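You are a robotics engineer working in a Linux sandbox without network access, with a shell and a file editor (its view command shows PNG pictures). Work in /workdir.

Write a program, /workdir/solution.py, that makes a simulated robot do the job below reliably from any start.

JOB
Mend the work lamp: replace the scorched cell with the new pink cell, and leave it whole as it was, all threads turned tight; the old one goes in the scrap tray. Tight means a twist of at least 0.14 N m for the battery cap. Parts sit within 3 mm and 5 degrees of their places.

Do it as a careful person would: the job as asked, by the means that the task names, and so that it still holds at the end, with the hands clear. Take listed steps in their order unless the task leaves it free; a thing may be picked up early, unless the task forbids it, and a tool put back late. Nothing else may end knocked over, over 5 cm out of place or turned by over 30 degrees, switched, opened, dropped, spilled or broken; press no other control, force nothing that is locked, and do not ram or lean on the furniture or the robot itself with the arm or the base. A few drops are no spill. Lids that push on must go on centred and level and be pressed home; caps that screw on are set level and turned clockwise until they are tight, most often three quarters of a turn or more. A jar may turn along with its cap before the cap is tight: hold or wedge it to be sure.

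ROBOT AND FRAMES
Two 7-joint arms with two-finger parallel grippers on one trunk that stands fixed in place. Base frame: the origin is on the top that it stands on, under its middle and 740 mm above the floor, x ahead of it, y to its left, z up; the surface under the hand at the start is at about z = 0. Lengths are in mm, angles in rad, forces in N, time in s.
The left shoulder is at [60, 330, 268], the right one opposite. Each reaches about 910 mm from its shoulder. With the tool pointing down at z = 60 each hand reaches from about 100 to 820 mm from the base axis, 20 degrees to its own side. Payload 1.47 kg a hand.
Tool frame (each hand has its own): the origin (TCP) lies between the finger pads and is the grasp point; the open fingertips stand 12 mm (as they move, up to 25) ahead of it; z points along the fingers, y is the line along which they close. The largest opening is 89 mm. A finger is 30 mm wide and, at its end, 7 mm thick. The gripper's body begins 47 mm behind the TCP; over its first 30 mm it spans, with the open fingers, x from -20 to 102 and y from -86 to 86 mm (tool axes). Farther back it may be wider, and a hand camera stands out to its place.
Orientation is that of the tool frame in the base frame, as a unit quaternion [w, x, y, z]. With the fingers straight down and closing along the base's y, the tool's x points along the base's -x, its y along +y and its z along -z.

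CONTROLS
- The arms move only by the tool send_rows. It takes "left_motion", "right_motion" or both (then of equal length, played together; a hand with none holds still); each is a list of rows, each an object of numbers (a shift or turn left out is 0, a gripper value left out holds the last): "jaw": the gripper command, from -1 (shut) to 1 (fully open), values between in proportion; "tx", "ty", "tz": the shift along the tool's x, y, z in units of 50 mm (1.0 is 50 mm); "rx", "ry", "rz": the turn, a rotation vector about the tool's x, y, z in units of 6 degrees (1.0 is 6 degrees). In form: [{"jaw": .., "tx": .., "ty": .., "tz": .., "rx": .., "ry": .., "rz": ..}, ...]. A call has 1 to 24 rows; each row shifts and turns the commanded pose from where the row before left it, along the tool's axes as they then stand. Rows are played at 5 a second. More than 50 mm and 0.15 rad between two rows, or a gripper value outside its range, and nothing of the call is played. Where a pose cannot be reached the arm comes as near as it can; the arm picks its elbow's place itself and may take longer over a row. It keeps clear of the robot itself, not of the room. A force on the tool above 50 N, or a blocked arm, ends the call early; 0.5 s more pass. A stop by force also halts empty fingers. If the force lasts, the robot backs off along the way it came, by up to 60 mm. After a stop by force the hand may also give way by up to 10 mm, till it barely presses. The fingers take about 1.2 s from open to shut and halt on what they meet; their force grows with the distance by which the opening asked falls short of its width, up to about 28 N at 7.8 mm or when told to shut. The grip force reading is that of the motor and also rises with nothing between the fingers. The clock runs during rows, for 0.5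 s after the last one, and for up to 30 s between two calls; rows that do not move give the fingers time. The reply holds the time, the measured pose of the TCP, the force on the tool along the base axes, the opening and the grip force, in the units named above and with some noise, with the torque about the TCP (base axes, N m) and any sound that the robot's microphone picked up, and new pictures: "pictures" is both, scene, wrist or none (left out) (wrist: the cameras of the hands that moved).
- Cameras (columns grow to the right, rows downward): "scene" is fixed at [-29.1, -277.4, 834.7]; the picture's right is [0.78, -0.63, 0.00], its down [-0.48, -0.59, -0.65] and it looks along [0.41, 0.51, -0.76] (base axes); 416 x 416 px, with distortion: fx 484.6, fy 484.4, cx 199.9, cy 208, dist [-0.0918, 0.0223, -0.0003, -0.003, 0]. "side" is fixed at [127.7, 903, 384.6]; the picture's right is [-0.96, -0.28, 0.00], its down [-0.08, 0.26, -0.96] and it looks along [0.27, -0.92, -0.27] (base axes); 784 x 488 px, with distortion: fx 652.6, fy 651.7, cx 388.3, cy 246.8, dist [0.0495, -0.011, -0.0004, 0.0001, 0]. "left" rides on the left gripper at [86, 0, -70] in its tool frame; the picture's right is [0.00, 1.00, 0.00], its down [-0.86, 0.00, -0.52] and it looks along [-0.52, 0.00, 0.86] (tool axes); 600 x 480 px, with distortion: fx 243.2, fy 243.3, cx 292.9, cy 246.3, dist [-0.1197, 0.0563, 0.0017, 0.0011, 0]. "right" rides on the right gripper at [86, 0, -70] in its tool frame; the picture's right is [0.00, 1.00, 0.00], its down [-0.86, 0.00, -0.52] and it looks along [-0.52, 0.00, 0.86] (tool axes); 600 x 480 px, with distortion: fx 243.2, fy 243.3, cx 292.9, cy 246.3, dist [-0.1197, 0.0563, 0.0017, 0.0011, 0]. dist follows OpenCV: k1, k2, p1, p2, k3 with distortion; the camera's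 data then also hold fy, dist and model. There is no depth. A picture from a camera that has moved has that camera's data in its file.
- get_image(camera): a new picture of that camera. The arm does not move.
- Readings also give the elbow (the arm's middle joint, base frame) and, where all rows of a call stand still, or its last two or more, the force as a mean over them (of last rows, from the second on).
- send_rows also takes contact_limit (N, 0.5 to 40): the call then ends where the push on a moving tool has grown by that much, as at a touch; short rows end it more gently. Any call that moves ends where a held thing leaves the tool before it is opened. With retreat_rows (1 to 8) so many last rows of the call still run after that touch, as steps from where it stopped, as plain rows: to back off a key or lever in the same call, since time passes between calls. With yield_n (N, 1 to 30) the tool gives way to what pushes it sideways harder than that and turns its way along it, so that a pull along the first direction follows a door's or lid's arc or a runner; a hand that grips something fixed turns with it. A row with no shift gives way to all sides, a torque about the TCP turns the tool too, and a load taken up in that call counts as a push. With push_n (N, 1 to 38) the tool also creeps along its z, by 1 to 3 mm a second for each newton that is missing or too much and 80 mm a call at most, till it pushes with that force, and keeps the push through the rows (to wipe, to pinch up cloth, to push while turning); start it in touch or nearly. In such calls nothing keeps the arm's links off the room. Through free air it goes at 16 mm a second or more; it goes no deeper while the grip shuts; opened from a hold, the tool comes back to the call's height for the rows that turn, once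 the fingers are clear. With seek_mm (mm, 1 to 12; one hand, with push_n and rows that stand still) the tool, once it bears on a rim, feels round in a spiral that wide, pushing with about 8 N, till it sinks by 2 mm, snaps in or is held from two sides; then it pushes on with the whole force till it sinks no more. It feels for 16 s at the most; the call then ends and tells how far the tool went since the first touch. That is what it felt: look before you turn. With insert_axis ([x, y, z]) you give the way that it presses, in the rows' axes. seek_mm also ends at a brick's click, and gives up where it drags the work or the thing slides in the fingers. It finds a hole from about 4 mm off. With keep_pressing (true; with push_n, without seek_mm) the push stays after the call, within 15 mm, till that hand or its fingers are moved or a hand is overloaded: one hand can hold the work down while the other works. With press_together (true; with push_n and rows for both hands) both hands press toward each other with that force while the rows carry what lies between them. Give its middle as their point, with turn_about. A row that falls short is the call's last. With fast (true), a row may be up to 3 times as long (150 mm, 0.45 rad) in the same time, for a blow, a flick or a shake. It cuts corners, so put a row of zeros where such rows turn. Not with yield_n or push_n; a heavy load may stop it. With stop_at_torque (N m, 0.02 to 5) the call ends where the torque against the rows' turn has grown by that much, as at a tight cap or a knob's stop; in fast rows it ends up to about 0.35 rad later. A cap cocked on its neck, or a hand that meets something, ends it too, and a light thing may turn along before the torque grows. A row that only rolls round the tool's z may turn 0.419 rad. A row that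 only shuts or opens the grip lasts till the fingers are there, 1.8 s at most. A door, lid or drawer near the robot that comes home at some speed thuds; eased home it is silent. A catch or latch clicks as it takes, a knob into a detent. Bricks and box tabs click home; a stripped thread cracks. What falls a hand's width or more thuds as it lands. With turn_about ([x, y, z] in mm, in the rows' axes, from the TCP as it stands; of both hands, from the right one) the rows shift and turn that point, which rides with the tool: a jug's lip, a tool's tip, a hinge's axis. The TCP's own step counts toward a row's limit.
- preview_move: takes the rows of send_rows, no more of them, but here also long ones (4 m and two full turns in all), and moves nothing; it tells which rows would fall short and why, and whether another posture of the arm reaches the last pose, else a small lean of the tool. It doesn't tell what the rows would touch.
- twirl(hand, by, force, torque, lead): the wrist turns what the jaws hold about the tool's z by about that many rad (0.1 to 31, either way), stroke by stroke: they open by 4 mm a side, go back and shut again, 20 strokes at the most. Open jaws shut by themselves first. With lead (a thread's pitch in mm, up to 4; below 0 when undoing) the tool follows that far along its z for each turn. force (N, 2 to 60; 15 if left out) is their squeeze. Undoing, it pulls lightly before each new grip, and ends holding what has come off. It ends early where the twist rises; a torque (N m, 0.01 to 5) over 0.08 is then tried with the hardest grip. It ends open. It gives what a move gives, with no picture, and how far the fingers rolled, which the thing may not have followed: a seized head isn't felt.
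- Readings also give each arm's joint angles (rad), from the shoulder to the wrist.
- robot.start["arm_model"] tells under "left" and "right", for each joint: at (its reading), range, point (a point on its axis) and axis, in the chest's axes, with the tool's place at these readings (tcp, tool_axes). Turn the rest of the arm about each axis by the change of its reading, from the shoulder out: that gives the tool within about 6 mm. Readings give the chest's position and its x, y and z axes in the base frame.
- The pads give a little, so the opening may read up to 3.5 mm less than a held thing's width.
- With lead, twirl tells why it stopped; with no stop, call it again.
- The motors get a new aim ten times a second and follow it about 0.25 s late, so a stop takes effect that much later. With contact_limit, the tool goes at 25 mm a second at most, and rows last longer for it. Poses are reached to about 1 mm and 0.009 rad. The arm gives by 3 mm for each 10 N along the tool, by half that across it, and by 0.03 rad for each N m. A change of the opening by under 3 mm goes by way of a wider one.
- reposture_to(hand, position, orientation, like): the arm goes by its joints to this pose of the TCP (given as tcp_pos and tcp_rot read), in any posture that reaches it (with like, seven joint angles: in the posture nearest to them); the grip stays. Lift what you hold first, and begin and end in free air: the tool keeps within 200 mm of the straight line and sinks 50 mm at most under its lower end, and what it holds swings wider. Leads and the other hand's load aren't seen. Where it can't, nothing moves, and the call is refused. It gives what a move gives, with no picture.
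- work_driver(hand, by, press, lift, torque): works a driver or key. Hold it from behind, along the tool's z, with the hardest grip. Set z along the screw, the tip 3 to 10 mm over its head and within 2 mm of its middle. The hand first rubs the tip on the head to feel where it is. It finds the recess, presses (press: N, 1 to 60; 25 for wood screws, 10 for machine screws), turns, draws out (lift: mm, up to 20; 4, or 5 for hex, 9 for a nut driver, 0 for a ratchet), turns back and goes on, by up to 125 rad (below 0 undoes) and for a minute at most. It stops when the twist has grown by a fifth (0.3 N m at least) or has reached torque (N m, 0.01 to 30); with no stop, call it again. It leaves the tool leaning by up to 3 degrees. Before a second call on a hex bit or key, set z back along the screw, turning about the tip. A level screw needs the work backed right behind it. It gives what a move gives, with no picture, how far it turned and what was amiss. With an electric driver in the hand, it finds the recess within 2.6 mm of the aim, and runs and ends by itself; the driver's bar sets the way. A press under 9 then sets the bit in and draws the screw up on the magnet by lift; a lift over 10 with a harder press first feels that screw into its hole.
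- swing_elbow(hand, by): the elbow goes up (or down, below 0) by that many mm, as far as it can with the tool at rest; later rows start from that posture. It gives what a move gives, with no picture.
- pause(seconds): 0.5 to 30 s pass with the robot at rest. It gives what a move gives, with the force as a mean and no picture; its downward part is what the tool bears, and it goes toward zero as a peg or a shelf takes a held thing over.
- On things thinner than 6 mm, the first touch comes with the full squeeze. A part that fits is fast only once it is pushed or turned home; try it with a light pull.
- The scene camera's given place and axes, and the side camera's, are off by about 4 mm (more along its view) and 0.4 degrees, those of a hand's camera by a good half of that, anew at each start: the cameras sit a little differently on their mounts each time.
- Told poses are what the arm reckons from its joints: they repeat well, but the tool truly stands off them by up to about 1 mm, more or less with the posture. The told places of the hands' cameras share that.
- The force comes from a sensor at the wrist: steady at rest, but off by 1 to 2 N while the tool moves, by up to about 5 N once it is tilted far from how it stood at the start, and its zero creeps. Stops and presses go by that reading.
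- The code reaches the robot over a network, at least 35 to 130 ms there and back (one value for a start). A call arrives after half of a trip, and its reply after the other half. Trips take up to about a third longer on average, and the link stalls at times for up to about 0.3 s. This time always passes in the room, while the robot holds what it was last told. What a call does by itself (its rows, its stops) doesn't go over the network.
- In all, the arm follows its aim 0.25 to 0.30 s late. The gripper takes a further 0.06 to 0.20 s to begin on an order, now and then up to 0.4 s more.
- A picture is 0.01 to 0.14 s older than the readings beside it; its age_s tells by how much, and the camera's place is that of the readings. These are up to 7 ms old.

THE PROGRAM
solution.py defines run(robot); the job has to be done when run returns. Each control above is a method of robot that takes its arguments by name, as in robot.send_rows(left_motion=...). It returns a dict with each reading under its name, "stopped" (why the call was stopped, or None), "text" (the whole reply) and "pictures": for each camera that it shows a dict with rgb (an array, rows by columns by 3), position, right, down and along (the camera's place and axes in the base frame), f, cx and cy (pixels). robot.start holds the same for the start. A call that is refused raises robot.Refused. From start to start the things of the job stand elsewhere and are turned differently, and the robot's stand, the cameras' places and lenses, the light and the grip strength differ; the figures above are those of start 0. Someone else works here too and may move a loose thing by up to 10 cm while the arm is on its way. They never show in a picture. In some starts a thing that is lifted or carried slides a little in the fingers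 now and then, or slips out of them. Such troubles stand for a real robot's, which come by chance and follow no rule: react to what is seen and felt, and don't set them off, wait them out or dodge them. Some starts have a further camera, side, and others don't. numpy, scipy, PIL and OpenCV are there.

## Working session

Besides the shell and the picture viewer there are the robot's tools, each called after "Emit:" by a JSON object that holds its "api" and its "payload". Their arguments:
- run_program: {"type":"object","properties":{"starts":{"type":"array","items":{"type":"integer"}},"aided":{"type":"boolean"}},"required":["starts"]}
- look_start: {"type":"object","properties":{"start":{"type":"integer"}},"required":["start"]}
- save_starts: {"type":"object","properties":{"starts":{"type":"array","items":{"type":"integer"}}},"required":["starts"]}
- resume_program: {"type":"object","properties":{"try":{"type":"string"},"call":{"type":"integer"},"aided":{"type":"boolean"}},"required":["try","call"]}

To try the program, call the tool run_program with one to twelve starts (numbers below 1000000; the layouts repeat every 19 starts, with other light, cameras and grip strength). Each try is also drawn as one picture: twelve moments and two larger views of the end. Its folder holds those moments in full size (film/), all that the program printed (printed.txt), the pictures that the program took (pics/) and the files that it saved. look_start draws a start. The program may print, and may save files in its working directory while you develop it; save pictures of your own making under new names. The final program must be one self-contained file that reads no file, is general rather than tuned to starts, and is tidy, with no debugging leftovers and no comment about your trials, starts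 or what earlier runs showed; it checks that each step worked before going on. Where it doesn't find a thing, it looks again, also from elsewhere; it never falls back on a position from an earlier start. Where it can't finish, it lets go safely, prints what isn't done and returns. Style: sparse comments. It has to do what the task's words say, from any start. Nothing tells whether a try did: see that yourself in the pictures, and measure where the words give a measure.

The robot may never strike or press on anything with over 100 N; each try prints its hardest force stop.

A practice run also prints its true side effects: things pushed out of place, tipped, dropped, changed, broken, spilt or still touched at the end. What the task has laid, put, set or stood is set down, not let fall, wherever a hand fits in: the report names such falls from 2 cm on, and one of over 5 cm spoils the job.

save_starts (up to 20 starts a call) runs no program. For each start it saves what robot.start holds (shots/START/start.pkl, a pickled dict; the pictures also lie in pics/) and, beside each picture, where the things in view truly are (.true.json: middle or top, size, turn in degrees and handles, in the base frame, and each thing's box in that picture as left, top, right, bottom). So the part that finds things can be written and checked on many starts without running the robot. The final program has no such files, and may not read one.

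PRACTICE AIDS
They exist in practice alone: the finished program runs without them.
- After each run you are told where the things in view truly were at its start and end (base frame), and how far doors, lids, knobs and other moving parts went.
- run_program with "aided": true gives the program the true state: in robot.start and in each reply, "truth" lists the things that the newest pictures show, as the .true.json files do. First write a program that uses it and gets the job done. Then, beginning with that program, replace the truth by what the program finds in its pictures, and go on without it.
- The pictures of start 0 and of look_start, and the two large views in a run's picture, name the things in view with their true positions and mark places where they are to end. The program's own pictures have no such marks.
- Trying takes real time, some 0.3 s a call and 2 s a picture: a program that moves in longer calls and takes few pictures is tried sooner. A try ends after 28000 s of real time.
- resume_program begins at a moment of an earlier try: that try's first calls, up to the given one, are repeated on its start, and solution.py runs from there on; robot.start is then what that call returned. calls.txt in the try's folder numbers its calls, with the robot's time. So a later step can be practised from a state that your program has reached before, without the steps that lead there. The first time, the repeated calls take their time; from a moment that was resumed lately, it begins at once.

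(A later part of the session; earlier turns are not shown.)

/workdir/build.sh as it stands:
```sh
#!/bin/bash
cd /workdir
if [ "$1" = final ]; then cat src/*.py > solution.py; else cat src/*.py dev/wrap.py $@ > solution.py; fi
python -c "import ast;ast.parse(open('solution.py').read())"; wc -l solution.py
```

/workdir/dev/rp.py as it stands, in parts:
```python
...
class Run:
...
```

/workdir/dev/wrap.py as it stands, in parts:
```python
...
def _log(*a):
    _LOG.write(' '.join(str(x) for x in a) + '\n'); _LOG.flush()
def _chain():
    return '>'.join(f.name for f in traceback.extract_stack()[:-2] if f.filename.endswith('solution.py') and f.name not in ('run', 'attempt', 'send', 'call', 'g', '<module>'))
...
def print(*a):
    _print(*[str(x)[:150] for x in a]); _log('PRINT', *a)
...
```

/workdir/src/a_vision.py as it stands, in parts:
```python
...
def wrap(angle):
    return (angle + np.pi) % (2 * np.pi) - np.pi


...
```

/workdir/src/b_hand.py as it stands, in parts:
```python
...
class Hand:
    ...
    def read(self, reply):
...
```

```bash
cd /workdir && cat src/b_hand.py; cat dev/wrap.py; cat lg.sh lt.sh; cat dev/tr.py; ls runs | tail -30
```

```text
# ---------------------------------------------------------------- the hand

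FINGER_TIP = 24.5
TRAVEL_Z, SURVEY_Z, SURVEY_REACH = 140.0, 320.0, 600.0
WRIST_RANGE = 150 * DEG
ROW_KEYS = ("tx", "ty", "tz", "rx", "ry", "rz")


class Setback(Exception):
    """A step did not work, but may when it is begun again."""


@dataclass
class Pose:
    """A tool pose with the fingers closing level: the camera's side faces azimuth, raised by tilt."""
    pos: np.ndarray
    azimuth: float
    tilt: float = 0.0

    @property
    def axes(self):
        x = heading(self.azimuth)
        return np.c_[x, np.cross(x, UP), -UP] @ turn([0, self.tilt, 0])

    def shifted(self, by):
        return Pose(self.pos + by, self.azimuth, self.tilt)

    def at_height(self, z):
        return Pose(at(self.pos, z), self.azimuth, self.tilt)

    def toward(self, other, t):
        return Pose(self.pos + t * (other.pos - self.pos), self.azimuth + t * (other.azimuth - self.azimuth),
                    self.tilt + t * (other.tilt - self.tilt))

    def rows_to(self, other, step):
        angle = np.hypot(other.azimuth - self.azimuth, other.tilt - self.tilt)
        return max(np.linalg.norm(other.pos - self.pos) / step, angle / 0.125)

    def route_to(self, other):
        """Close poses along the way; wide turns are made with the tool upright."""
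        stops = [self, other]
        if abs(other.azimuth - self.azimuth) > 15 * DEG:
            stops[1:1] = [Pose(self.pos, self.azimuth), Pose(other.pos, other.azimuth)]
        return [a.toward(b, t) for a, b in zip(stops, stops[1:]) for t in np.linspace(0, 1, int(a.rows_to(b, 6)) + 2)]


def hand_points(opening):
    """Points on the fingers and, with some room to spare, on the gripper's body and camera."""
    def both(*ys):
        return [side * (opening / 2 + y) for y in ys for side in (1, -1)]

    return np.vstack([
        corners((-15, -8, 0, 8, 15), both(0, 7), np.arange(FINGER_TIP, 5, -5)),
        corners((-15, 0, 15), both(0, 6, 12), (5, 0, -5, -10)),
        corners((-17, 0, 17), both(8, 16, 24), (-15, -22, -29, -36)),
        corners((-20, 0, 20), both(20, 35, 50), (-42,)),
        corners((-30, -10, 10, 30), range(-54, 55, 12), (-42, -50)),
        corners((-62, -45), (-22, 0, 22), (-74, -125)),
        corners(range(42, 115, 12), range(-30, 31, 12), (-55,)),
        corners((-48, 0, 48), (-55, -25, 0, 25, 55), (-110, -150, -190, -230, -280))])


class Hand:
    def __init__(self, robot, side):
        self.robot, self.side = robot, side
        start = robot.start
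        joint = np.array(start["arm_model"][side]["point"][0])
        self.shoulder = np.array(start["chest position"]) + joint @ np.array(start["chest axes"])
        self.read(start)
        self.aim = (self.pos, self.axes)
        self.rest = {name: list(map(float, start[f"{side}_{reading}"]))
                     for name, reading in (("position", "tcp_pos"), ("orientation", "tcp_rot"), ("like", "joint angles"))}
        self.tare()

    def read(self, reply):
        def reading(name):
            return np.array(reply[f"{self.side}_{name}"], float)

        self.pos, self.width = reading("tcp_pos"), float(reading("gripper_width"))
        self.axes = Rotation.from_quat(np.roll(reading("tcp_rot"), -1)).as_matrix()
        self.load = np.r_[reading("contact_force"), reading("torque")]
        self.joints, self.elbow, self.stopped = reading("joint angles"), reading("elbow"), reply["stopped"]

    def tare(self):
        self.zero, self.push = self.load, 0.0

    @property
    def force(self):
        return (self.load - self.zero)[:3]

    @property
    def twist(self):
        """The torque against a clockwise turn."""
        return float((self.load - self.zero)[5])

    def outward(self, pos):
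        """The azimuth in the middle of the wrist's range."""
        return bearing(pos - self.shoulder)

    def pose_at(self, pos, azimuth, tilt=0.0):
        middle = self.outward(pos)
        return Pose(np.array(pos, float), middle + wrap(azimuth - middle), tilt)

    def can_turn_to(self, pose):
        """Whether the wrist stays in range, off the trunk, and bent: straight, it may flip over."""
        outward, along = self.outward(pose.pos), pose.axes[:, 2]
        return (abs(pose.azimuth - outward) <= WRIST_RANGE and along @ heading(outward) < 0.42
                and (pose.pos - 220 * along)[0] > 130)

    @property
    def pose(self):
        """The commanded pose, which rows start from."""
        pos, axes = self.aim
        return self.pose_at(pos, bearing(axes[:, 1]) + np.pi / 2, float(np.arctan2(axes[2, 0], -axes[2, 2])))

    def play(self, frames, **options):
        for first in range(0, len(frames), 24):
            start, rows = self.aim[0], []
            for frame in frames[first:first + 24]:
                (pos, axes), self.aim = self.aim, frame
                shift, spin = axes.T @ (frame[0] - pos), Rotation.from_matrix(axes.T @ frame[1]).as_rotvec()
                rows.append(dict(zip(ROW_KEYS, np.r_[shift / 50, spin / (6 * DEG)].tolist())))
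            self.read(self.robot.send_rows(**{f"{self.side}_motion": rows}, **options))
            if self.stopped:
                way = unit(self.aim[0] - start)
                on_line = (start + way * ((self.pos - start) @ way), self.aim[1])
                self.aim = on_line if "row's line" in self.stopped else (self.pos, self.axes)
                break

    def pass_through(self, path, step=35.0):
        """Moves evenly through the poses, step mm a row at the most."""
        path = [self.pose] + path
        marks = np.cumsum([0] + [a.rows_to(b, step) + 1e-6 for a, b in zip(path, path[1:])])
        places = np.interp(np.linspace(0, marks[-1], int(marks[-1]) + 2)[1:], marks, np.arange(len(path)) - 1e-9)
        poses = [path[int(t)].toward(path[int(t) + 1], t % 1) for t in places]
        self.play([(pose.pos, pose.axes) for pose in poses])
        if self.stopped or np.linalg.norm(self.pos - self.aim[0]) > 8:
            self.aim = (self.pos, self.axes)
            raise Setback(self.stopped or "a pose is out of reach")
        # Rows are only relative, so the aim is kept in step with the readings.
        pos, axes = self.aim
        spin = Rotation.from_matrix(axes.T @ self.axes).as_rotvec()
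        self.aim = (pos + 0.35 * (self.pos - pos), axes @ turn(0.35 * spin))

    def shift(self, by, step=10.0, roll=0.0, **options):
        pos, axes = self.aim
        count = int(max(np.linalg.norm(by) / step, abs(roll) / 0.14)) + 1
        self.play([(pos + t * by, axes @ turn(UP * t * roll)) for t in np.arange(1, count + 1) / count], **options)

    def feel(self, by, limit=3.0):
        """Shifts the tool until it touches; tells whether it did."""
        self.shift(by, step=3.0, contact_limit=limit)
        return bool(self.stopped)

    def screw(self, angle, push, **options):
        """Turns the held cap along its thread while pressing it down with about that force."""
        out = heading(self.outward(self.pos))
        give = np.diag([0.18, 0.18, 0.52]) + 0.14 * (np.outer(out, UP) + np.outer(UP, out))
        change = (push - self.push) * UP + (0.28 if angle else 0.6) * (self.push * UP - self.force)
        self.shift(-give @ change - UP * THREAD_PITCH * angle / (2 * np.pi), roll=angle, **options)
        self.push = 0.0 if self.stopped else push

    def set_jaws(self, opening):
        row = {"jaw": float(np.clip(opening / 44.5 - 1, -1, 1))}
        self.read(self.robot.send_rows(**{f"{self.side}_motion": [row]}))

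    def wait(self, seconds):
        self.read(self.robot.pause(seconds=seconds))

    def keep_elbow_up(self):
        if abs(np.cross(heading(self.outward(self.pos)), self.elbow - self.shoulder)[2]) > 45:
            self.read(self.robot.swing_elbow(hand=self.side, by=100))

    def unwind(self):
        """Where the arm has twisted itself up, takes it back to its first posture."""
        if self.joints[5] < 0.1 or np.abs(self.joints[[2, 4]]).max() > 1.6:
            self.shift(UP * (SURVEY_Z - self.pos[2]), step=25)
            self.read(self.robot.reposture_to(hand=self.side, **self.rest))
            self.aim = (self.pos, self.axes)

    def covers(self, view):
        """The part of the hand camera's picture that the gripper fills."""
        covered = np.zeros(view.hidden.shape, bool)
        covered[int(view.project(self.pos + self.axes @ [0, 0, -22])[0, 1]):] = True
        for side in (1, -1):
            inner, tip, root, knuckle = side * (self.width / 2 + np.array([-1, 10, 20, 42]))
            finger = np.vstack([corners((-17, 17), (inner, tip), (FINGER_TIP,)),
                                corners((-19, 19), (inner, root), (-5, -30))])
            for solid in (finger, corners((-19, 19), (inner, knuckle), (-14, -35))):
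                covered |= view.silhouette(self.pos + solid @ self.axes.T)
        return covered


# ================= dev wrapper
import pickle, sys, time, traceback
np.set_printoptions(precision=2, suppress=True, linewidth=220)
_LOG = open('log.txt', 'w')
def _log(*a):
    _LOG.write(' '.join(str(x) for x in a) + '\n'); _LOG.flush()
def _chain():
    return '>'.join(f.name for f in traceback.extract_stack()[:-2] if f.filename.endswith('solution.py') and f.name not in ('run', 'attempt', 'send', 'call', 'g', '<module>'))
def _fmt(x):
    if isinstance(x, Part): return f'<{x.kind.name} c{x.centre} a{x.axis} low {x.low:.1f}>'
    if isinstance(x, Lamp): return f'<neck{x.neck(0)} {x.yaw / DEG:.1f}>'
    if isinstance(x, Box): return f'<box{x.foot} {x.yaw / DEG:.1f}>'
    if isinstance(x, Kind): return x.name
    if isinstance(x, (tuple, list)): return '[' + ' '.join(_fmt(y) for y in x) + ']'
    if isinstance(x, np.ndarray) and x.size > 12: return f'#{len(x)}'
    return str(x)
def _spy(name):
    f = globals()[name]
    def g(*a, **k):
        t = time.process_time(); r = f(*a, **k); _log('      =', name, _fmt(r), '%.1fs' % (time.process_time() - t))
        if name == 'calibrate': _log('MOUNT', r[1].tolist())
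        return r
    globals()[name] = g
for _n in ('find_lamp', 'calibrate', 'measure_part', 'spot_parts', 'find_tray', 'cell_in_bore', 'fit_held'): _spy(_n)
_print = print
def print(*a):
    _print(*[str(x)[:150] for x in a]); _log('PRINT', *a)
class _Proxy:
    def __init__(s, robot):
        s._r = robot; s.start = robot.start; s.Refused = robot.Refused; s._n = 0; s._f = open('replies.pkl', 'wb'); s._save('start', {}, robot.start)
    def _save(s, name, k, rep):
        rep = dict(rep)
        rep['pictures'] = {c: dict(p, rgb=cv2.imencode('.png', np.asarray(p['rgb']))[1]) for c, p in (rep.get('pictures') or {}).items()}
        pickle.dump((name, k, rep), s._f); s._f.flush()
    def __getattr__(s, name):
        def call(**k):
            _HOOK(s, name, k)
            try: rep = getattr(s._r, name)(**k)
            except s.Refused as e:
                _log('REFUSED', name, e); raise
            s._n += 1; s._save(name, k, rep)
            o = {a: b for a, b in k.items() if not a.endswith('motion')}
            if 'right_tcp_pos' in rep:
                R = Rotation.from_quat(np.roll(rep['right_tcp_rot'], -1)).as_matrix()
                _log(s._n, rep['time_s'], _chain(), o or '', rep['right_tcp_pos'], 'az %.1f t %.1f' % (wrap(bearing(R[:, 1]) + np.pi / 2) / DEG, np.arcsin(R[2, 0]) / DEG), 'F', rep['right_contact_force'], 'T', rep['right_torque'], 'w', rep['right_gripper_width'], ('STOP ' + rep['stopped'][:90]) if rep['stopped'] else '',
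                     *[l[:120] for l in rep['text'].split('\n') if not l.startswith(('left', 'right', 'chest', 'time_s', 'stopped', 'head'))])
            else:
                _log(s._n, name, _chain(), rep['text'][:300] if name != 'get_image' else '')
                for t in rep.get('truth') or []:
                    if t['name'] in ('work lamp', 'battery cap', 'scorched cell', 'pink cell'): _log('      T', t['name'], t['centre'], t['yaw'], t['tilt'])
            return rep
        return call
def _HOOK(proxy, name, k): pass
_run = run
def run(robot):
    _run(_Proxy(robot))
#!/bin/bash
# lg.sh run from to
awk -v a=$2 -v b=$3 '/^[0-9]+ /{n=$1} n>=a&&n<=b' runs/$1/log.txt | grep -v "${4:-travel>pass_through\|set_jaws\|MOUNT}" | sed -E "s/>shift//; s/>look_past_load//; s/>look //; s/\{'contact_limit': /L/; s/STOP stopped in row [0-9]+ \(right hand\): the force on.*/TOUCH/; s/ [0-9.]+s$//; s/^([0-9]+) [0-9.]+ /\1 /; s/,//g; s/  +/ /g; s/get_image/IMG/" | cut -c1-${W:-170}
#!/bin/bash
W=${W:-150} ./lg.sh $1 $2 $3 "travel>\|  T \|MOUNT" | sed -E 's/(tighten_cap|remove_cap|fit_new_cell|place_cap|scrap_old_cell)>//; s/>play//; s/\{.stop_at_torque.: [0-9.]+\}/S/; s/STOP stopped.*/STOP/'
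__name__='x'; exec(open('dev/rp.py').read())
r=Run(sys.argv[1]); h=r.hand
lines={int(l.split()[0]):l.split()[2] for l in r.log.split('\n') if re.match(r'\d+ ',l)}
for i in range(int(sys.argv[2]),min(int(sys.argv[3])+1,len(r.calls))):
    n,k,rep=r.calls[i]
    if 'right_tcp_pos' in rep: h.read(rep)
    nm=re.sub('>(play|shift|pass_through)','',lines.get(i,'')).split('>')[-2:]
    print(i,'>'.join(nm),h.pos.round(1).tolist(),'az%.0f t%.0f'%(wrap(bearing(h.axes[:,1])+np.pi/2)/DEG,np.arcsin(h.axes[2,0])/DEG),'F',h.load[:3].tolist(),'w',h.width,'!' if rep.get('stopped') else '',*[f"{t['name'][:4]}{[int(x) for x in t['centre']]}/{t['tilt']}" for t in rep.get('truth') or [] if any(t['name'].startswith(w) for w in sys.argv[4:]) and 'centre' in t])
009_start21
009_start22
009_start23
010_start24
010_start25
010_start26
010_start27
010_start28
010_start29
010_start30
010_start31
011_start32
011_start33
011_start34
012_start32
012_start34
012_start35
012_start36
013_start37
013_start38
013_start39
013_start40
013_start41
013_start42
013_start43
013_start44
013_start45
013_start46
013_start47
013_start48
```

```bash
cd /workdir && cat runs/013_start40/printed.txt; python dev/tr.py 013_start40 94 130 scor "scrap tray" | cut -c1-200
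```

```text
Setback: stopped in row 1 (right hand): the held thing left the tool; the commanded pose is now the measured one
The lamp is mended.
94 look_at_lamp>look [350.2, -175.3, 358.0] az-180 t0 F [0.0, 0.0, 0.0] w 88.8  scor[322, -30, 53]/0 scra[352, 167, 25]/0
95 grip>set_jaws [351.6, -29.0, 139.7] az180 t-0 F [0.1, -0.2, -0.2] w 39.2  scor[322, -30, 53]/0 scra[352, 167, 25]/0
96 grip>travel [321.5, -30.0, 140.3] az-180 t0 F [0.1, -0.1, -0.5] w 39.2  scor[322, -30, 53]/0 scra[352, 167, 25]/0
97 grip>travel [322.1, -29.0, 126.7] az-180 t0 F [0.3, -0.3, -0.3] w 39.2  scor[322, -30, 53]/0 scra[352, 167, 25]/0
98 grip>feel [321.6, -28.6, 100.8] az-180 t0 F [0.0, 0.0, -0.2] w 39.2  scor[322, -30, 53]/0 scra[352, 167, 25]/0
99 grip>feel [322.5, -29.5, 97.8] az-180 t0 F [0.2, -0.3, 0.1] w 39.2  scor[322, -30, 53]/0 scra[352, 167, 25]/0
100 shut_on>set_jaws [322.4, -29.5, 97.8] az-180 t0 F [0.1, -0.1, 0.0] w 20.7  scor[322, -30, 53]/0 scra[352, 167, 25]/0
101 look>travel [322.3, -30.4, 158.3] az-180 t0 F [-0.2, 0.2, -0.2] w 0.0  scor[321, -30, 53]/0 scra[352, 167, 25]/0
102 look>travel [322.6, -29.9, 157.9] az-180 t0 F [-0.3, 0.3, -0.1] w 0.0 ! scor[321, -30, 53]/0 scra[352, 167, 25]/0
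103 let_go>wait [322.3, -30.9, 158.1] az-180 t0 F [0.1, 0.0, -0.2] w 0.0  scor[321, -30, 53]/0 scra[352, 167, 25]/0
104 let_go>set_jaws [322.2, -30.9, 158.0] az-180 t0 F [0.2, 0.2, -0.1] w 40.0  scor[321, -30, 53]/0 scra[352, 167, 25]/0
105 let_go [322.2, -30.9, 158.0] az-180 t0 F [0.2, 0.1, 0.0] w 40.0  scor[321, -30, 53]/0 scra[352, 167, 25]/0
106 look>travel [351.8, -30.0, 140.2] az-180 t0 F [-0.2, -0.1, -0.2] w 40.0  scor[321, -30, 53]/0 scra[352, 167, 25]/0
107 look_at_lamp>look [351.8, -30.0, 140.2] az-180 t0 F [-0.2, -0.1, -0.2] w 40.0  scor[321, -30, 53]/0 scra[352, 167, 25]/0
108 grip>set_jaws [351.4, -30.0, 140.0] az-180 t0 F [0.0, -0.2, 0.0] w 38.9  scor[321, -30, 53]/0 scra[352, 167, 25]/0
109 grip>travel [321.5, -30.1, 139.5] az-180 t0 F [-0.1, 0.1, -0.3] w 38.9  scor[321, -30, 53]/0 scra[352, 167, 25]/0
110 grip>travel [321.3, -29.5, 126.8] az-180 t0 F [0.2, -0.3, 0.2] w 38.9  scor[321, -30, 53]/0 scra[352, 167, 25]/0
111 grip>feel [322.0, -29.7, 101.0] az-180 t-0 F [-0.3, -0.2, 0.1] w 38.9  scor[321, -30, 53]/0 scra[352, 167, 25]/0
112 grip>feel [321.4, -30.6, 98.0] az-180 t-0 F [0.3, -0.4, -0.2] w 38.9  scor[321, -30, 53]/0 scra[352, 167, 25]/0
113 shut_on>set_jaws [321.3, -30.6, 97.8] az-180 t-0 F [0.1, -0.3, 0.0] w 20.7  scor[321, -30, 53]/1 scra[352, 167, 25]/0
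114 look>travel [321.2, -29.9, 158.8] az-180 t-0 F [0.0, 0.0, -0.8] w 20.7  scor[321, -30, 114]/1 scra[352, 167, 25]/0
115 look>travel [351.5, 172.4, 140.0] az-180 t-0 F [0.1, -0.4, -0.7] w 20.7  scor[352, 173, 95]/1 scra[352, 167, 25]/0
116 look_at_tray>look [351.5, 172.4, 140.0] az-180 t-0 F [0.1, -0.4, -0.7] w 20.7  scor[352, 173, 95]/1 scra[352, 167, 25]/0
117 set_down>travel [370.8, 132.2, 85.6] az120 t62 F [0.0, -1.8, 0.4] w 20.7  scor[352, 167, 64]/60 scra[352, 167, 25]/0
118 set_down>travel [370.8, 132.5, 76.0] az120 t62 F [0.1, -1.7, 0.4] w 20.7  scor[352, 167, 54]/60 scra[352, 167, 25]/0
119 set_down>feel [370.4, 132.4, 61.9] az120 t62 F [0.0, -1.7, 0.4] w 20.7 ! scor[351, 167, 40]/60 scra[352, 167, 25]/0
120 release>set_jaws [370.5, 132.4, 61.9] az120 t62 F [0.2, -1.7, 0.9] w 34.8  scor[347, 173, 25]/90 scra[352, 167, 25]/0
121 set_down>release [382.6, 112.5, 74.9] az120 t62 F [0.1, -1.7, 1.1] w 34.8  scor[347, 173, 25]/90 scra[352, 167, 25]/0
122 look>travel [381.7, 112.4, 139.7] az119 t62 F [0.4, -1.6, 1.0] w 34.8  scor[347, 173, 25]/90 scra[352, 167, 25]/0
123 look>travel [350.9, 167.0, 140.8] az180 t0 F [0.0, -0.1, 0.1] w 34.8  scor[347, 173, 25]/90 scra[352, 167, 25]/0
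124 look>keep_elbow_up [351.1, 167.1, 140.4] az180 t0 F [0.2, -0.2, 0.0] w 34.8  scor[347, 173, 25]/90 scra[352, 167, 25]/0
125 look_at_tray>look [351.1, 167.1, 140.4] az180 t0 F [0.2, -0.2, 0.0] w 34.8  scor[347, 173, 25]/90 scra[352, 167, 25]/0
126 look>travel [351.5, -30.4, 140.0] az180 t0 F [-0.5, -0.4, -0.1] w 34.8  scor[347, 173, 25]/90 scra[352, 167, 25]/0
127 look_at_lamp>look [351.5, -30.4, 140.0] az180 t0 F [-0.5, -0.4, -0.1] w 34.8  scor[347, 173, 25]/90 scra[352, 167, 25]/0
128 look>travel [253.6, -131.9, 139.7] az105 t-0 F [-0.4, -0.4, 0.0] w 34.8  scor[347, 173, 25]/90 scra[352, 167, 25]/0
129 look>keep_elbow_up [254.1, -131.8, 139.7] az105 t-0 F [-0.2, 0.0, -0.1] w 34.8  scor[347, 173, 25]/90 scra[352, 167, 25]/0
130 inspect>look [254.1, -131.8, 139.7] az105 t-0 F [-0.2, 0.0, -0.1] w 34.8  scra[352, 167, 25]/0
```

```bash
cd /workdir && cat runs/013_start45/printed.txt; python dev/tr.py 013_start45 94 130 scor | cut -c1-200;  cat runs/013_start47/printed.txt; python dev/tr.py 013_start47 114 170 pink | cut -c1-200
```

```text
Setback: stopped in row 4 (right hand): the held thing left the tool; the commanded pose is now the measured one
The lamp is mended.
94 look_at_lamp>look [366.8, -136.0, 377.6] az-180 t0 F [0.0, 0.0, 0.0] w 88.9  scor[322, -30, 53]/0
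95 grip>set_jaws [350.8, -29.7, 139.9] az-180 t0 F [0.0, -0.4, 0.6] w 39.2  scor[322, -30, 53]/0
96 grip>travel [320.6, -30.0, 139.7] az-180 t-0 F [-0.3, -0.5, 0.5] w 39.2  scor[322, -30, 53]/0
97 grip>travel [320.9, -29.8, 126.8] az-180 t0 F [0.0, -0.5, 0.4] w 39.2  scor[322, -30, 53]/0
98 grip>feel [321.2, -30.0, 100.6] az-180 t0 F [0.1, -0.4, 0.5] w 39.2  scor[322, -30, 53]/0
99 grip>feel [319.9, -29.4, 98.5] az-180 t0 F [-0.2, -0.1, 0.2] w 39.2  scor[322, -30, 53]/0
100 shut_on>set_jaws [319.9, -29.4, 98.5] az-180 t0 F [0.0, -0.5, 0.4] w 20.9  scor[322, -30, 53]/1
101 look>travel [320.3, -29.7, 158.4] az-180 t0 F [0.0, -0.5, -0.1] w 0.0 ! scor[322, -30, 53]/0
102 let_go>wait [320.3, -29.8, 158.3] az-180 t0 F [-0.1, -0.5, 0.3] w 0.0  scor[322, -30, 53]/0
103 let_go>set_jaws [320.3, -29.7, 158.2] az-180 t0 F [0.0, -0.5, 0.2] w 40.0  scor[322, -30, 53]/0
104 let_go [320.3, -29.7, 158.2] az-180 t0 F [0.0, -0.3, 0.2] w 40.0  scor[322, -30, 53]/0
105 look>travel [351.1, -30.6, 140.0] az-180 t0 F [-0.1, -0.6, 0.3] w 40.0  scor[322, -30, 53]/0
106 look_at_lamp>look [351.1, -30.6, 140.0] az-180 t0 F [-0.1, -0.6, 0.3] w 40.0  scor[322, -30, 53]/0
107 grip>set_jaws [351.1, -30.6, 139.7] az-180 t0 F [0.0, -0.3, 0.2] w 38.7  scor[322, -30, 53]/0
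108 grip>travel [320.2, -30.4, 139.1] az-180 t-0 F [0.0, -0.2, 0.1] w 38.7  scor[322, -30, 53]/0
109 grip>travel [321.1, -29.4, 127.3] az-180 t0 F [-0.1, -0.1, 0.4] w 38.7  scor[322, -30, 53]/0
110 grip>feel [321.1, -29.8, 101.2] az-180 t0 F [-0.3, -0.4, 0.2] w 38.7  scor[322, -30, 53]/0
111 grip>feel [321.3, -29.5, 98.0] az-180 t0 F [-0.3, -0.3, 0.3] w 38.7  scor[322, -30, 53]/0
112 shut_on>set_jaws [321.3, -29.5, 98.0] az-180 t0 F [0.0, -0.5, 0.4] w 20.9  scor[322, -30, 53]/1
113 look>travel [320.9, -29.8, 158.2] az-180 t0 F [0.0, -0.1, -0.4] w 20.9  scor[322, -30, 113]/1
114 look>travel [350.7, 172.9, 139.4] az-180 t-0 F [0.0, -0.6, -0.5] w 20.9  scor[351, 172, 94]/1
115 look_at_tray>look [350.7, 172.9, 139.4] az-180 t-0 F [0.0, -0.6, -0.5] w 20.9  scor[351, 173, 95]/1
116 set_down>travel [365.2, 142.8, 85.1] az121 t62 F [0.2, -0.1, 0.0] w 20.9  scor[345, 177, 63]/62
117 set_down>travel [365.9, 142.8, 75.7] az121 t62 F [0.0, -0.7, -0.1] w 20.9  scor[346, 176, 54]/62
118 set_down>feel [365.6, 142.5, 58.6] az121 t62 F [-0.3, -0.5, -0.6] w 20.9 ! scor[345, 177, 40]/69
119 release>set_jaws [365.0, 142.7, 58.6] az121 t62 F [-0.2, -0.3, 0.0] w 34.8  scor[338, 178, 25]/90
120 set_down>release [377.0, 122.8, 70.8] az121 t62 F [-0.1, -0.2, 0.0] w 34.8  scor[338, 178, 25]/90
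121 look>travel [376.9, 122.7, 139.9] az120 t62 F [0.2, -0.4, 0.1] w 34.8  scor[338, 178, 25]/90
122 look>travel [344.7, 177.2, 139.6] az-180 t-0 F [-0.1, -0.3, 0.1] w 34.8  scor[338, 178, 25]/90
123 look>keep_elbow_up [345.2, 176.9, 140.0] az-180 t-0 F [0.0, -0.3, 0.0] w 34.8  scor[338, 178, 25]/90
124 look_at_tray>look [345.2, 176.9, 140.0] az-180 t-0 F [0.0, -0.3, 0.0] w 34.8  scor[338, 178, 25]/90
125 look>travel [351.1, -30.7, 140.6] az-180 t-0 F [0.0, -0.1, -0.1] w 34.8  scor[338, 178, 25]/90
126 look_at_lamp>look [351.1, -30.7, 140.6] az-180 t-0 F [0.0, -0.1, -0.1] w 34.8  scor[338, 178, 25]/90
127 look>travel [382.7, -158.0, 140.6] az93 t0 F [-0.1, -0.2, 0.2] w 34.8  scor[338, 178, 25]/90
128 inspect>look [382.7, -158.0, 140.6] az93 t0 F [-0.1, -0.2, 0.2] w 34.8 
129 look>travel [382.5, -157.8, 139.6] az168 t0 F [-0.1, -0.6, 0.0] w 34.8 
130 inspect>look [382.5, -157.8, 139.6] az168 t0 F [-0.1, -0.6, 0.0] w 34.8  scor[338, 178, 25]/90
Setback: stopped in row 15 (right hand): the held thing left the tool; the commanded pose is now the measured one
The lamp is mended.
114 look>travel [301.9, 69.5, 139.8] az180 t0 F [-0.3, 0.0, -0.3] w 34.9  pink[231, -133, 45]/0
115 look_at_lamp>look [301.9, 69.5, 139.8] az180 t0 F [-0.3, 0.0, -0.3] w 34.9  pink[231, -133, 45]/0
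116 look>travel [232.0, -133.2, 139.9] az105 t0 F [0.1, 0.6, 0.1] w 34.9  pink[231, -133, 45]/0
117 inspect>look [232.0, -133.2, 139.9] az105 t0 F [0.1, 0.6, 0.1] w 34.9  pink[231, -133, 45]/0
118 look>travel [232.0, -133.0, 140.1] az-180 t-0 F [-0.1, -0.1, -0.1] w 34.9  pink[231, -133, 45]/0
119 inspect>look [232.0, -133.0, 140.1] az-180 t-0 F [-0.1, -0.1, -0.1] w 34.9  pink[231, -133, 45]/0
120 grip>set_jaws [232.0, -133.0, 140.0] az-180 t-0 F [0.0, -0.2, -0.3] w 38.8  pink[231, -133, 45]/0
121 grip>travel [231.4, -133.0, 118.7] az-180 t0 F [0.1, -0.2, 0.0] w 38.8  pink[231, -133, 45]/0
122 grip>look [231.4, -133.0, 118.7] az-180 t0 F [0.1, -0.2, 0.0] w 38.8  pink[231, -133, 45]/0
123 grip>feel [231.4, -132.7, 91.9] az-180 t0 F [-0.1, 0.0, -0.4] w 38.8  pink[231, -133, 45]/0
124 grip>feel [231.2, -132.8, 90.3] az-180 t0 F [0.1, -0.2, -0.2] w 38.8  pink[231, -133, 45]/0
125 shut_on>set_jaws [231.2, -132.8, 90.1] az-180 t0 F [-0.1, 0.2, -0.4] w 20.7  pink[231, -133, 45]/0
126 look>travel [231.3, -132.8, 98.7] az-180 t0 F [0.0, -0.3, -1.2] w 20.7  pink[231, -133, 54]/0
127 look>travel [265.7, 42.8, 158.6] az180 t0 F [-0.2, 0.0, -0.3] w 0.0 ! pink[256, 0, 45]/0
128 let_go>wait [266.1, 42.3, 158.7] az180 t0 F [-0.1, 0.0, -0.2] w 0.0  pink[256, 0, 45]/0
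129 let_go>set_jaws [266.1, 42.3, 158.6] az180 t0 F [0.1, 0.1, -0.2] w 40.0  pink[256, 0, 45]/0
130 let_go [266.1, 42.3, 158.6] az180 t0 F [0.1, 0.0, -0.3] w 40.0  pink[256, 0, 45]/0
131 look>travel [265.9, 41.6, 189.7] az180 t0 F [0.2, 0.2, 0.0] w 40.0  pink[256, 0, 45]/0
132 look>travel [301.6, 70.3, 189.9] az180 t0 F [0.0, 0.1, -0.5] w 40.0  pink[256, 0, 45]/0
133 look>travel [301.8, 69.9, 140.2] az-180 t-0 F [-0.1, -0.1, 0.1] w 40.0  pink[256, 0, 45]/0
134 look_at_lamp>look [301.8, 69.9, 140.2] az-180 t-0 F [-0.1, -0.1, 0.1] w 40.0  pink[256, 0, 45]/0
135 look>travel [265.9, 42.0, 209.4] az105 t0 F [-0.2, -0.2, -0.3] w 40.0  pink[256, 0, 45]/0
136 inspect>look [265.9, 42.0, 209.4] az105 t0 F [-0.2, -0.2, -0.3] w 40.0  pink[256, 0, 45]/0
137 look>travel [265.5, 41.9, 208.7] az180 t-0 F [0.1, 0.2, -0.5] w 40.0  pink[256, 0, 45]/0
138 inspect>look [265.5, 41.9, 208.7] az180 t-0 F [0.1, 0.2, -0.5] w 40.0  pink[256, 0, 45]/0
139 look>travel [265.6, 42.1, 319.8] az-180 t-0 F [0.0, -0.1, -0.5] w 40.0  pink[256, 0, 45]/0
140 surveys>look [265.6, 42.1, 319.8] az-180 t-0 F [0.0, -0.1, -0.5] w 40.0  pink[256, 0, 45]/0
141 look>travel [257.7, 0.2, 139.9] az105 t0 F [0.1, 0.1, 0.0] w 40.0  pink[256, 0, 45]/0
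142 inspect>look [257.7, 0.2, 139.9] az105 t0 F [0.1, 0.1, 0.0] w 40.0  pink[256, 0, 45]/0
143 look>travel [257.4, 0.3, 140.1] az-180 t0 F [-0.2, 0.0, -0.2] w 40.0  pink[256, 0, 45]/0
144 inspect>look [257.4, 0.3, 140.1] az-180 t0 F [-0.2, 0.0, -0.2] w 40.0  pink[256, 0, 45]/0
145 grip>set_jaws [257.5, 0.3, 140.1] az-180 t0 F [0.0, -0.1, -0.3] w 38.8  pink[256, 0, 45]/0
146 grip>travel [256.8, -0.2, 118.6] az-180 t0 F [0.0, 0.1, -0.2] w 38.8  pink[256, 0, 45]/0
147 grip>look [256.8, -0.2, 118.6] az-180 t0 F [0.0, 0.1, -0.2] w 38.8  pink[256, 0, 45]/0
148 grip>feel [256.6, -0.2, 92.4] az-180 t0 F [-0.2, 0.2, -0.1] w 38.8  pink[256, 0, 45]/0
149 grip>feel [256.0, 0.6, 89.2] az-180 t0 F [0.0, 0.1, -0.3] w 38.8  pink[256, 0, 45]/0
150 shut_on>set_jaws [256.1, 0.7, 89.3] az180 t0 F [0.2, 0.3, 0.1] w 20.7  pink[256, 1, 45]/0
151 look>travel [256.6, 0.1, 97.8] az180 t0 F [0.2, 0.1, -0.9] w 20.7  pink[257, 0, 53]/0
152 look>travel [270.6, 70.0, 163.9] az-180 t0 F [0.2, 0.1, -1.0] w 20.7  pink[271, 70, 120]/0
153 bring_over_neck>look [270.6, 70.0, 163.9] az-180 t0 F [0.2, 0.1, -1.0] w 20.7  pink[271, 70, 119]/0
154 finds_bore>line_up [270.5, 69.6, 160.3] az-180 t0 F [0.2, 0.0, -0.8] w 20.7  pink[271, 69, 116]/0
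155 finds_bore>line_up [271.7, 69.9, 158.0] az-180 t0 F [0.0, 0.2, -0.9] w 20.7  pink[272, 70, 114]/0
156 finds_bore>line_up [271.4, 69.8, 154.5] az-180 t0 F [-0.1, 0.1, -0.8] w 20.7  pink[272, 70, 110]/0
157 finds_bore>feel [270.9, 70.4, 136.7] az-180 t0 F [-0.2, 0.0, -0.9] w 20.7  pink[271, 70, 92]/0
158 fit_new_cell>feel [271.3, 70.4, 97.3] az-180 t0 F [-0.1, -0.6, 0.8] w 20.7 ! pink[272, 70, 53]/0
159 release>set_jaws [271.3, 70.4, 97.3] az-180 t0 F [0.1, 0.0, -0.3] w 34.9  pink[271, 70, 53]/0
160 fit_new_cell>release [271.0, 69.9, 123.3] az-180 t0 F [0.1, 0.2, -0.5] w 34.9  pink[271, 70, 53]/0
161 look>travel [271.1, 70.6, 140.0] az-180 t-0 F [0.0, -0.1, 0.0] w 34.9  pink[271, 70, 53]/0
162 look>travel [301.1, 69.8, 140.1] az180 t0 F [-0.1, 0.6, -0.2] w 34.9  pink[271, 70, 53]/0
163 look_at_lamp>look [301.1, 69.8, 140.1] az180 t0 F [-0.1, 0.6, -0.2] w 34.9  pink[271, 70, 53]/0
164 look_at_lamp>look [301.1, 69.8, 140.1] az180 t0 F [-0.1, 0.6, -0.2] w 34.9  pink[271, 70, 53]/0
165 look>travel [370.0, 59.6, 140.1] az105 t-0 F [-0.3, 0.1, -0.4] w 34.9  pink[271, 70, 53]/0
166 inspect>look [370.0, 59.6, 140.1] az105 t-0 F [-0.3, 0.1, -0.4] w 34.9  pink[271, 70, 53]/0
167 look>travel [369.5, 59.7, 139.8] az180 t0 F [0.0, 0.2, -0.4] w 34.9  pink[271, 70, 53]/0
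168 inspect>look [369.5, 59.7, 139.8] az180 t0 F [0.0, 0.2, -0.4] w 34.9  pink[271, 70, 53]/0
169 grip>set_jaws [369.6, 59.7, 140.4] az180 t0 F [-0.1, 0.1, -0.3] w 52.9  pink[271, 70, 53]/0
170 grip>travel [369.8, 60.0, 77.3] az180 t0 F [0.4, 0.2, 0.0] w 52.9  pink[271, 70, 53]/0
```

```bash
cd /workdir && python dev/tr.py 013_start44 124 150 pink "work" | cut -c1-200; grep -n "find_lamp\|fit_held" runs/013_start44/log.txt | tail -12; grep "T work" runs/013_start44/log.txt | tail -12
```

```text
124 grip>feel [282.7, -87.8, 89.3] az-180 t0 F [0.1, -0.2, 0.2] w 38.7  pink[283, -89, 45]/0 work[270, 43, 40]/0 work[574, -57, 133]/0
125 shut_on>set_jaws [282.7, -87.8, 89.3] az-180 t0 F [0.0, -0.2, 0.3] w 20.8  pink[283, -88, 45]/1 work[270, 43, 40]/0 work[574, -57, 133]/0
126 look>travel [283.3, -87.4, 98.2] az-180 t0 F [0.1, 0.1, -0.5] w 20.8  pink[284, -88, 54]/1 work[270, 43, 40]/0 work[574, -57, 133]/0
127 look>travel [271.2, 21.5, 164.4] az-180 t-0 F [0.3, -0.2, -0.6] w 20.8  pink[272, 21, 120]/0 work[270, 43, 40]/0 work[574, -57, 133]/0
128 bring_over_neck>look [271.2, 21.5, 164.4] az-180 t-0 F [0.3, -0.2, -0.6] w 20.8  pink[272, 21, 120]/0 work[270, 43, 40]/0 work[574, -57, 133]/0
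129 finds_bore>line_up [270.4, 21.6, 161.2] az-180 t0 F [0.1, -0.2, -0.6] w 20.8  pink[271, 21, 117]/0 work[270, 43, 40]/0 work[574, -57, 133]/0
130 finds_bore>line_up [270.5, 21.8, 157.9] az180 t-0 F [0.1, 0.4, -0.8] w 20.8  pink[271, 21, 114]/0 work[270, 43, 40]/0 work[574, -57, 133]/0
131 finds_bore>line_up [270.7, 21.4, 154.6] az180 t0 F [0.0, -0.1, -0.5] w 20.8  pink[271, 21, 110]/0 work[270, 43, 40]/0 work[574, -57, 133]/0
132 finds_bore>feel [271.3, 21.8, 148.0] az180 t0 F [0.2, 0.3, -0.5] w 20.8 ! pink[272, 21, 104]/0 work[270, 43, 40]/0 work[574, -57, 133]/0
133 finds_bore>line_up [269.1, 21.5, 160.7] az180 t0 F [0.5, 0.3, -1.2] w 20.8  pink[270, 21, 117]/0 work[270, 43, 40]/0 work[574, -57, 133]/0
134 finds_bore>line_up [269.5, 21.9, 158.1] az180 t0 F [0.0, -0.1, -0.7] w 20.8  pink[270, 21, 114]/0 work[270, 43, 40]/0 work[574, -57, 133]/0
135 finds_bore>line_up [269.5, 21.7, 154.6] az180 t0 F [0.3, -0.1, -0.5] w 20.8  pink[270, 21, 110]/0 work[270, 43, 40]/0 work[574, -57, 133]/0
136 finds_bore>feel [270.1, 22.0, 148.1] az180 t-0 F [0.8, -0.5, 0.0] w 20.8 ! pink[271, 22, 104]/0 work[270, 43, 40]/0 work[574, -57, 133]/0
137 finds_bore>line_up [271.9, 21.8, 161.2] az180 t0 F [-0.2, 0.1, -0.6] w 20.8  pink[272, 21, 117]/0 work[270, 43, 40]/0 work[574, -57, 133]/0
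138 finds_bore>line_up [271.7, 21.9, 158.3] az180 t0 F [0.3, -0.2, -0.6] w 20.8  pink[272, 21, 114]/0 work[270, 43, 40]/0 work[574, -57, 133]/0
139 finds_bore>line_up [271.5, 21.3, 154.9] az180 t0 F [0.2, 0.0, -0.5] w 20.8  pink[272, 21, 110]/0 work[270, 43, 40]/0 work[574, -57, 133]/0
140 finds_bore>feel [271.5, 21.7, 147.8] az180 t0 F [0.2, 0.1, -0.5] w 20.8 ! pink[272, 21, 103]/0 work[270, 43, 40]/0 work[574, -57, 133]/0
141 finds_bore>line_up [269.3, 20.7, 161.2] az180 t0 F [-0.2, 0.1, -0.7] w 20.8  pink[270, 20, 117]/0 work[270, 43, 40]/0 work[574, -57, 133]/0
142 finds_bore>line_up [269.6, 20.6, 157.9] az180 t0 F [0.2, 0.4, -0.8] w 20.8  pink[270, 20, 113]/0 work[270, 43, 40]/0 work[574, -57, 133]/0
143 finds_bore>line_up [269.7, 20.6, 155.3] az180 t0 F [-0.2, 0.2, -0.7] w 20.8  pink[270, 20, 111]/0 work[270, 43, 40]/0 work[574, -57, 133]/0
144 finds_bore>feel [269.9, 20.8, 136.3] az180 t-0 F [1.5, 0.6, -0.5] w 20.8  pink[270, 20, 92]/0 work[270, 43, 40]/1 work[574, -57, 133]/0
145 fit_new_cell>feel [270.4, 20.9, 97.2] az180 t0 F [0.8, -0.1, 0.7] w 20.8 ! pink[271, 20, 53]/0 work[270, 42, 40]/0 work[574, -57, 133]/0
146 release>set_jaws [270.4, 20.9, 97.2] az180 t0 F [0.7, -0.1, 0.1] w 34.7  pink[271, 20, 53]/0 work[270, 42, 40]/0 work[574, -57, 133]/0
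147 fit_new_cell>release [269.8, 20.9, 123.7] az180 t-0 F [0.1, -0.1, -0.4] w 34.7  pink[271, 20, 53]/0 work[270, 42, 40]/0 work[574, -57, 133]/0
148 look>travel [269.9, 20.7, 139.8] az180 t-0 F [0.4, -0.4, -0.2] w 34.7  pink[271, 20, 53]/0 work[270, 42, 40]/0 work[574, -57, 133]/0
149 look>travel [301.6, 22.1, 139.7] az-180 t-0 F [0.3, 0.2, -0.2] w 34.7  pink[271, 20, 53]/0 work[270, 42, 40]/0 work[574, -57, 133]/0
150 look_at_lamp>look [301.6, 22.1, 139.7] az-180 t-0 F [0.3, 0.2, -0.2] w 34.7  pink[271, 20, 53]/0 work[270, 42, 40]/0 work[574, -57, 133]/0
143:      = find_lamp [<neck[271.39  21.56  10.  ] -89.6> #79 #50] 0.1s
163:      = find_lamp [<neck[271.54  21.51  10.  ] -89.5> #114 #50] 0.1s
199:      = find_lamp [<neck[271.63  21.1   10.  ] -89.6> #104 #51] 0.1s
231:      = fit_held <pink cell c[-2.28  0.04 47.57] a[-0.02  0.   -1.  ] low 12.6> 0.1s
232:      = find_lamp [<neck[270.85  21.75  10.  ] -89.5> #71 #38] 0.1s
259:      = find_lamp [<neck[271.09  20.84  10.  ] -89.9> #79 #50] 0.1s
266:      = find_lamp [<neck[270.89  21.26  10.  ] -89.9> #111 #51] 0.1s
296:      = fit_held <battery cap c[-0.79  0.6  19.53] a[-0.01 -0.   -1.  ] low 4.8> 0.0s
297:      = find_lamp [<neck[271.08  21.78  10.  ] -89.8> #72 #41] 0.1s
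311:      = find_lamp [<neck[271.08  21.68  10.  ] -90.2> #83 #50] 0.1s
385:      = find_lamp [<neck[271.43  21.71  10.  ] -89.2> #94 #81] 0.1s
412:      = find_lamp [<neck[270.29  20.76  10.  ] -91.0> #77 #49] 0.0s
      T work lamp [270.0, 42.0, 40.0] -90.0 0
      T work lamp [270.0, 42.0, 40.0] -90.0 0
      T work lamp [270.0, 42.0, 40.0] -90.0 0
      T work lamp [270.0, 43.0, 40.0] -90.0 0
      T work lamp [270.0, 43.0, 40.0] -90.0 0
      T work lamp [270.0, 43.0, 40.0] -90.0 0
      T work lamp [270.0, 43.0, 40.0] -90.0 0
      T work lamp [270.0, 43.0, 40.0] -90.0 0
      T work lamp [270.0, 42.0, 40.0] -91.0 0
      T work lamp [270.0, 42.0, 40.0] -91.0 0
      T work lamp [270.0, 42.0, 40.0] -91.0 0
      T work lamp [270.0, 42.0, 40.0] -91.0 0
```

```bash
cd /workdir && python dev/tr.py 013_start42 103 111 scor | cut -c1-200; python dev/tr.py 013_start43 102 110 scor | cut -c1-200; cat dev/rp.py; ls dev; ls runs/013_start44 runs/013_start44/film
```

```text
103 look>travel [353.1, 216.8, 139.6] az-180 t-0 F [0.1, -0.1, -0.9] w 20.7  scor[352, 217, 95]/1
104 look_at_tray>look [353.1, 216.8, 139.6] az-180 t-0 F [0.1, -0.1, -0.9] w 20.7  scor[352, 217, 95]/1
105 set_down>travel [374.1, 186.0, 85.8] az122 t62 F [1.1, 0.9, -0.6] w 20.7  scor[352, 220, 65]/62
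106 set_down>travel [374.0, 185.4, 76.3] az122 t62 F [0.8, 1.2, -0.2] w 20.7  scor[352, 219, 56]/62
107 set_down>feel [373.9, 185.1, 58.9] az122 t62 F [0.9, 0.9, -0.8] w 20.7 ! scor[351, 220, 40]/67
108 release>set_jaws [374.0, 185.1, 58.9] az122 t62 F [1.0, 1.0, 0.1] w 34.7  scor[340, 213, 25]/90
109 set_down>release [385.5, 165.8, 71.6] az122 t62 F [1.1, 1.1, 0.2] w 34.7  scor[340, 213, 25]/90
110 look>travel [385.5, 165.4, 140.3] az122 t62 F [1.0, 0.5, -0.2] w 34.7  scor[340, 213, 25]/90
111 look>travel [352.1, 219.2, 140.5] az-180 t-0 F [-0.1, -0.6, -0.2] w 34.7  scor[340, 213, 25]/90
102 look>travel [349.5, 175.4, 139.5] az-180 t-0 F [-0.2, 0.1, -1.0] w 20.9  scor[351, 175, 95]/1
103 look_at_tray>look [349.5, 175.4, 139.5] az-180 t-0 F [-0.2, 0.1, -1.0] w 20.9  scor[351, 175, 94]/1
104 set_down>travel [365.8, 143.6, 85.1] az121 t62 F [-0.1, -0.3, -1.0] w 20.9  scor[346, 177, 63]/61
105 set_down>travel [364.9, 142.6, 76.0] az121 t62 F [-0.4, 0.0, -0.9] w 20.9  scor[345, 176, 54]/61
106 set_down>feel [365.5, 142.3, 61.1] az121 t62 F [0.0, 0.0, -1.2] w 20.9 ! scor[345, 176, 40]/65
107 release>set_jaws [365.6, 142.3, 61.2] az121 t62 F [0.0, 0.2, -0.5] w 34.7  scor[328, 171, 25]/90
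108 set_down>release [376.3, 122.7, 73.9] az121 t62 F [-0.1, -0.1, -0.4] w 34.7  scor[321, 167, 24]/90
109 look>travel [377.3, 122.8, 140.5] az121 t62 F [-0.1, -0.2, -0.6] w 34.7  scor[321, 167, 24]/90
110 look>travel [345.4, 176.7, 140.6] az180 t0 F [-0.2, 0.1, -0.3] w 34.7  scor[321, 167, 24]/90
import sys,glob,pickle,json,time,re
exec(''.join(open(f).read() for f in sorted(glob.glob('/workdir/src/*.py'))))
np.set_printoptions(precision=2,suppress=True,linewidth=220)
class Run:
    def __init__(s,name):
        s.dir=name if name.startswith('runs') else glob.glob(f'/workdir/runs/{name}')[0]; f=open(s.dir+'/replies.pkl','rb'); s.calls=[]
        while True:
            try: s.calls.append(pickle.load(f))
            except Exception: break
        s.start=s.calls[0][2]; s.hand=Hand(s,'right'); s.gains=balance(cv2.imdecode(s.start['pictures']['right']['rgb'],1))
        s.log=open(s.dir+'/log.txt').read(); s.pics=[(int(a),b) for a,b in re.findall(r'^(\d+) get_image (\S+)',s.log,re.M)]
        s.mount=np.zeros(6); m=re.findall(r'MOUNT (.*)',s.log)
        if m: s.mount=np.array(eval(m[-1]))
    def view(s,n,mount=None):
        p=dict(s.calls[n][2]['pictures']['right']); p['rgb']=cv2.imdecode(p['rgb'],1)
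        k=n
        while 'right_tcp_pos' not in s.calls[k][2]: k-=1
        s.hand.read(s.calls[k][2]); v=View(p,s.gains,s.mount if mount is None else mount); v.hidden=s.hand.covers(v); v.tcp=(s.hand.pos,s.hand.axes); v.n=n; return v
def sheet(ims,cols=3,scale=1,out='/workdir/v/m.jpg',labels=None):
    ims=[cv2.resize(np.ascontiguousarray(np.clip(i,0,255).astype(np.uint8)),None,fx=scale,fy=scale,interpolation=cv2.INTER_CUBIC if scale>1 else cv2.INTER_AREA) for i in ims]
    for i,l in zip(ims,labels or []): cv2.putText(i,str(l),(3,14),0,0.5,(0,255,0),1)
    while len(ims)%cols: ims.append(ims[0]*0)
    cv2.imwrite(out,np.vstack([np.hstack(ims[i:i+cols]) for i in range(0,len(ims),cols)])[...,::-1])
if __name__=='__main__':
    import argparse
    a=argparse.ArgumentParser(); a.add_argument('r'); a.add_argument('n',nargs='+',type=int); a.add_argument('-c',type=int,default=3); a.add_argument('-s',type=float,default=1); a.add_argument('-b',default='0,0,600,400'); a=a.parse_args()
    r=Run(a.r); l,t,ri,b=map(int,a.b.split(','))
    sheet([r.view(n).rgb[t:b,l:ri]*1.4 for n in a.n],a.c,a.s,labels=a.n)
aimerr.py
base.py
cal.pkl
e1.py
e2.py
e3.py
e4.py
e5.py
ed.py
inhand.py
joints.py
rp.py
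summ.py
t1.py
t10.py
t11.py
t12.py
t13.py
t2.py
t3.py
t4.py
t5.py
t6.py
t7.py
t8.py
t9.py
tr.py
u1.py
u2.py
u3.py
u4.py
u5.py
wrap.py
runs/013_start44:
calls.txt
film
film.png
log.txt
pics
printed.txt
replies.pkl
solution.py

runs/013_start44/film:
00_0s.png
01_27s.png
02_50s.png
03_75s.png
04_103s.png
05_123s.png
06_154s.png
07_188s.png
08_236s.png
09_292s.png
10_343s.png
11_419s.png
```

```bash
cd /workdir && python - <<'E'
s=open('dev/wrap.py').read()
s=s.replace("""            _HOOK(s, name, k)
            try: rep = getattr(s._r, name)(**k)
""","""            try: rep = _HOOK(s, name, k) or getattr(s._r, name)(**k)
""")
open('dev/wrap.py','w').write(s)
E
cat > dev/drops.py <<'E'


_D = {}
_PH = {'A': ('unscrew_cap>park>set_down>travel', 1, 9), 'B': ('lay_in_tray>look_at_tray>look>travel', 4, 14),
       'C': ('finds_bore>bring_over_neck>look>travel', 2, 13), 'D': ('set_cap_on>bring_over_neck>look>travel', 3, 11)}
def _HOOK(proxy, name, k):
    if not _D:
        rng = np.random.default_rng(int(abs(proxy.start['pictures']['right']['f'] * 1000 + proxy.start['pictures']['right']['cx'] * 77)))
        for key, (_, a, b) in _PH.items(): _D[key] = int(rng.integers(a, b + 1))
        _log('DROPS', _D)
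    if name != 'send_rows' or 'right_motion' not in k: return
    chain = _chain()
    for key, (pat, _, _) in _PH.items():
        if pat in chain and _D[key] is not None:
            rows = k['right_motion']
            if _D[key] >= len(rows):
                _D[key] -= len(rows); return
            i = _D[key]; _D[key] = None
            w = 35 if key in 'AD' else 21
            rows = [dict(r) for r in rows[:i + 3]]
            rows[max(i - 2, 0)]['jaw'] = (w + 8) / 44.5 - 1
            r = proxy._r.send_rows(right_motion=rows)
            r = proxy._r.send_rows(right_motion=[{'jaw': -1}])
            _log('PRINT DROP', key, r['right_tcp_pos'], r['right_gripper_width'], [(t['name'], t['centre'], t['tilt']) for t in r.get('truth') or [] if t['name'] in ('battery cap', 'scorched cell', 'pink cell')])
            r = dict(r); r['stopped'] = 'injected drop ' + key
            return r
E
./build.sh dev/drops.py; grep -c "unscrew_cap>park>set_down>travel" runs/013_start44/log.txt; python - <<'E'
__name__='x'; exec(open('/workdir/dev/rp.py').read())
for nm in ('013_start44','013_start41','013_start38'):
    r=Run(nm)
    lines={int(l.split()[0]):l.split()[2] for l in r.log.split('\n') if re.match(r'\d+ ',l)}
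    for pat in ('unscrew_cap>park>set_down>travel','lay_in_tray>look_at_tray>look>travel','finds_bore>bring_over_neck>look>travel','set_cap_on>bring_over_neck>look>travel'):
        print(nm,pat,[len(r.calls[i][1]['right_motion']) for i,l in lines.items() if pat in l])
E
```

```text
1417 solution.py
2
013_start44 unscrew_cap>park>set_down>travel [2, 9]
013_start44 lay_in_tray>look_at_tray>look>travel [4, 12]
013_start44 finds_bore>bring_over_neck>look>travel [1, 10]
013_start44 set_cap_on>bring_over_neck>look>travel [1, 11]
013_start41 unscrew_cap>park>set_down>travel [2, 9]
013_start41 lay_in_tray>look_at_tray>look>travel [4, 12]
013_start41 finds_bore>bring_over_neck>look>travel [1, 17]
013_start41 set_cap_on>bring_over_neck>look>travel [2, 10]
013_start38 unscrew_cap>park>set_down>travel [2, 9]
013_start38 lay_in_tray>look_at_tray>look>travel [4, 12]
013_start38 finds_bore>bring_over_neck>look>travel [1, 14]
013_start38 set_cap_on>bring_over_neck>look>travel [1, 11]
```

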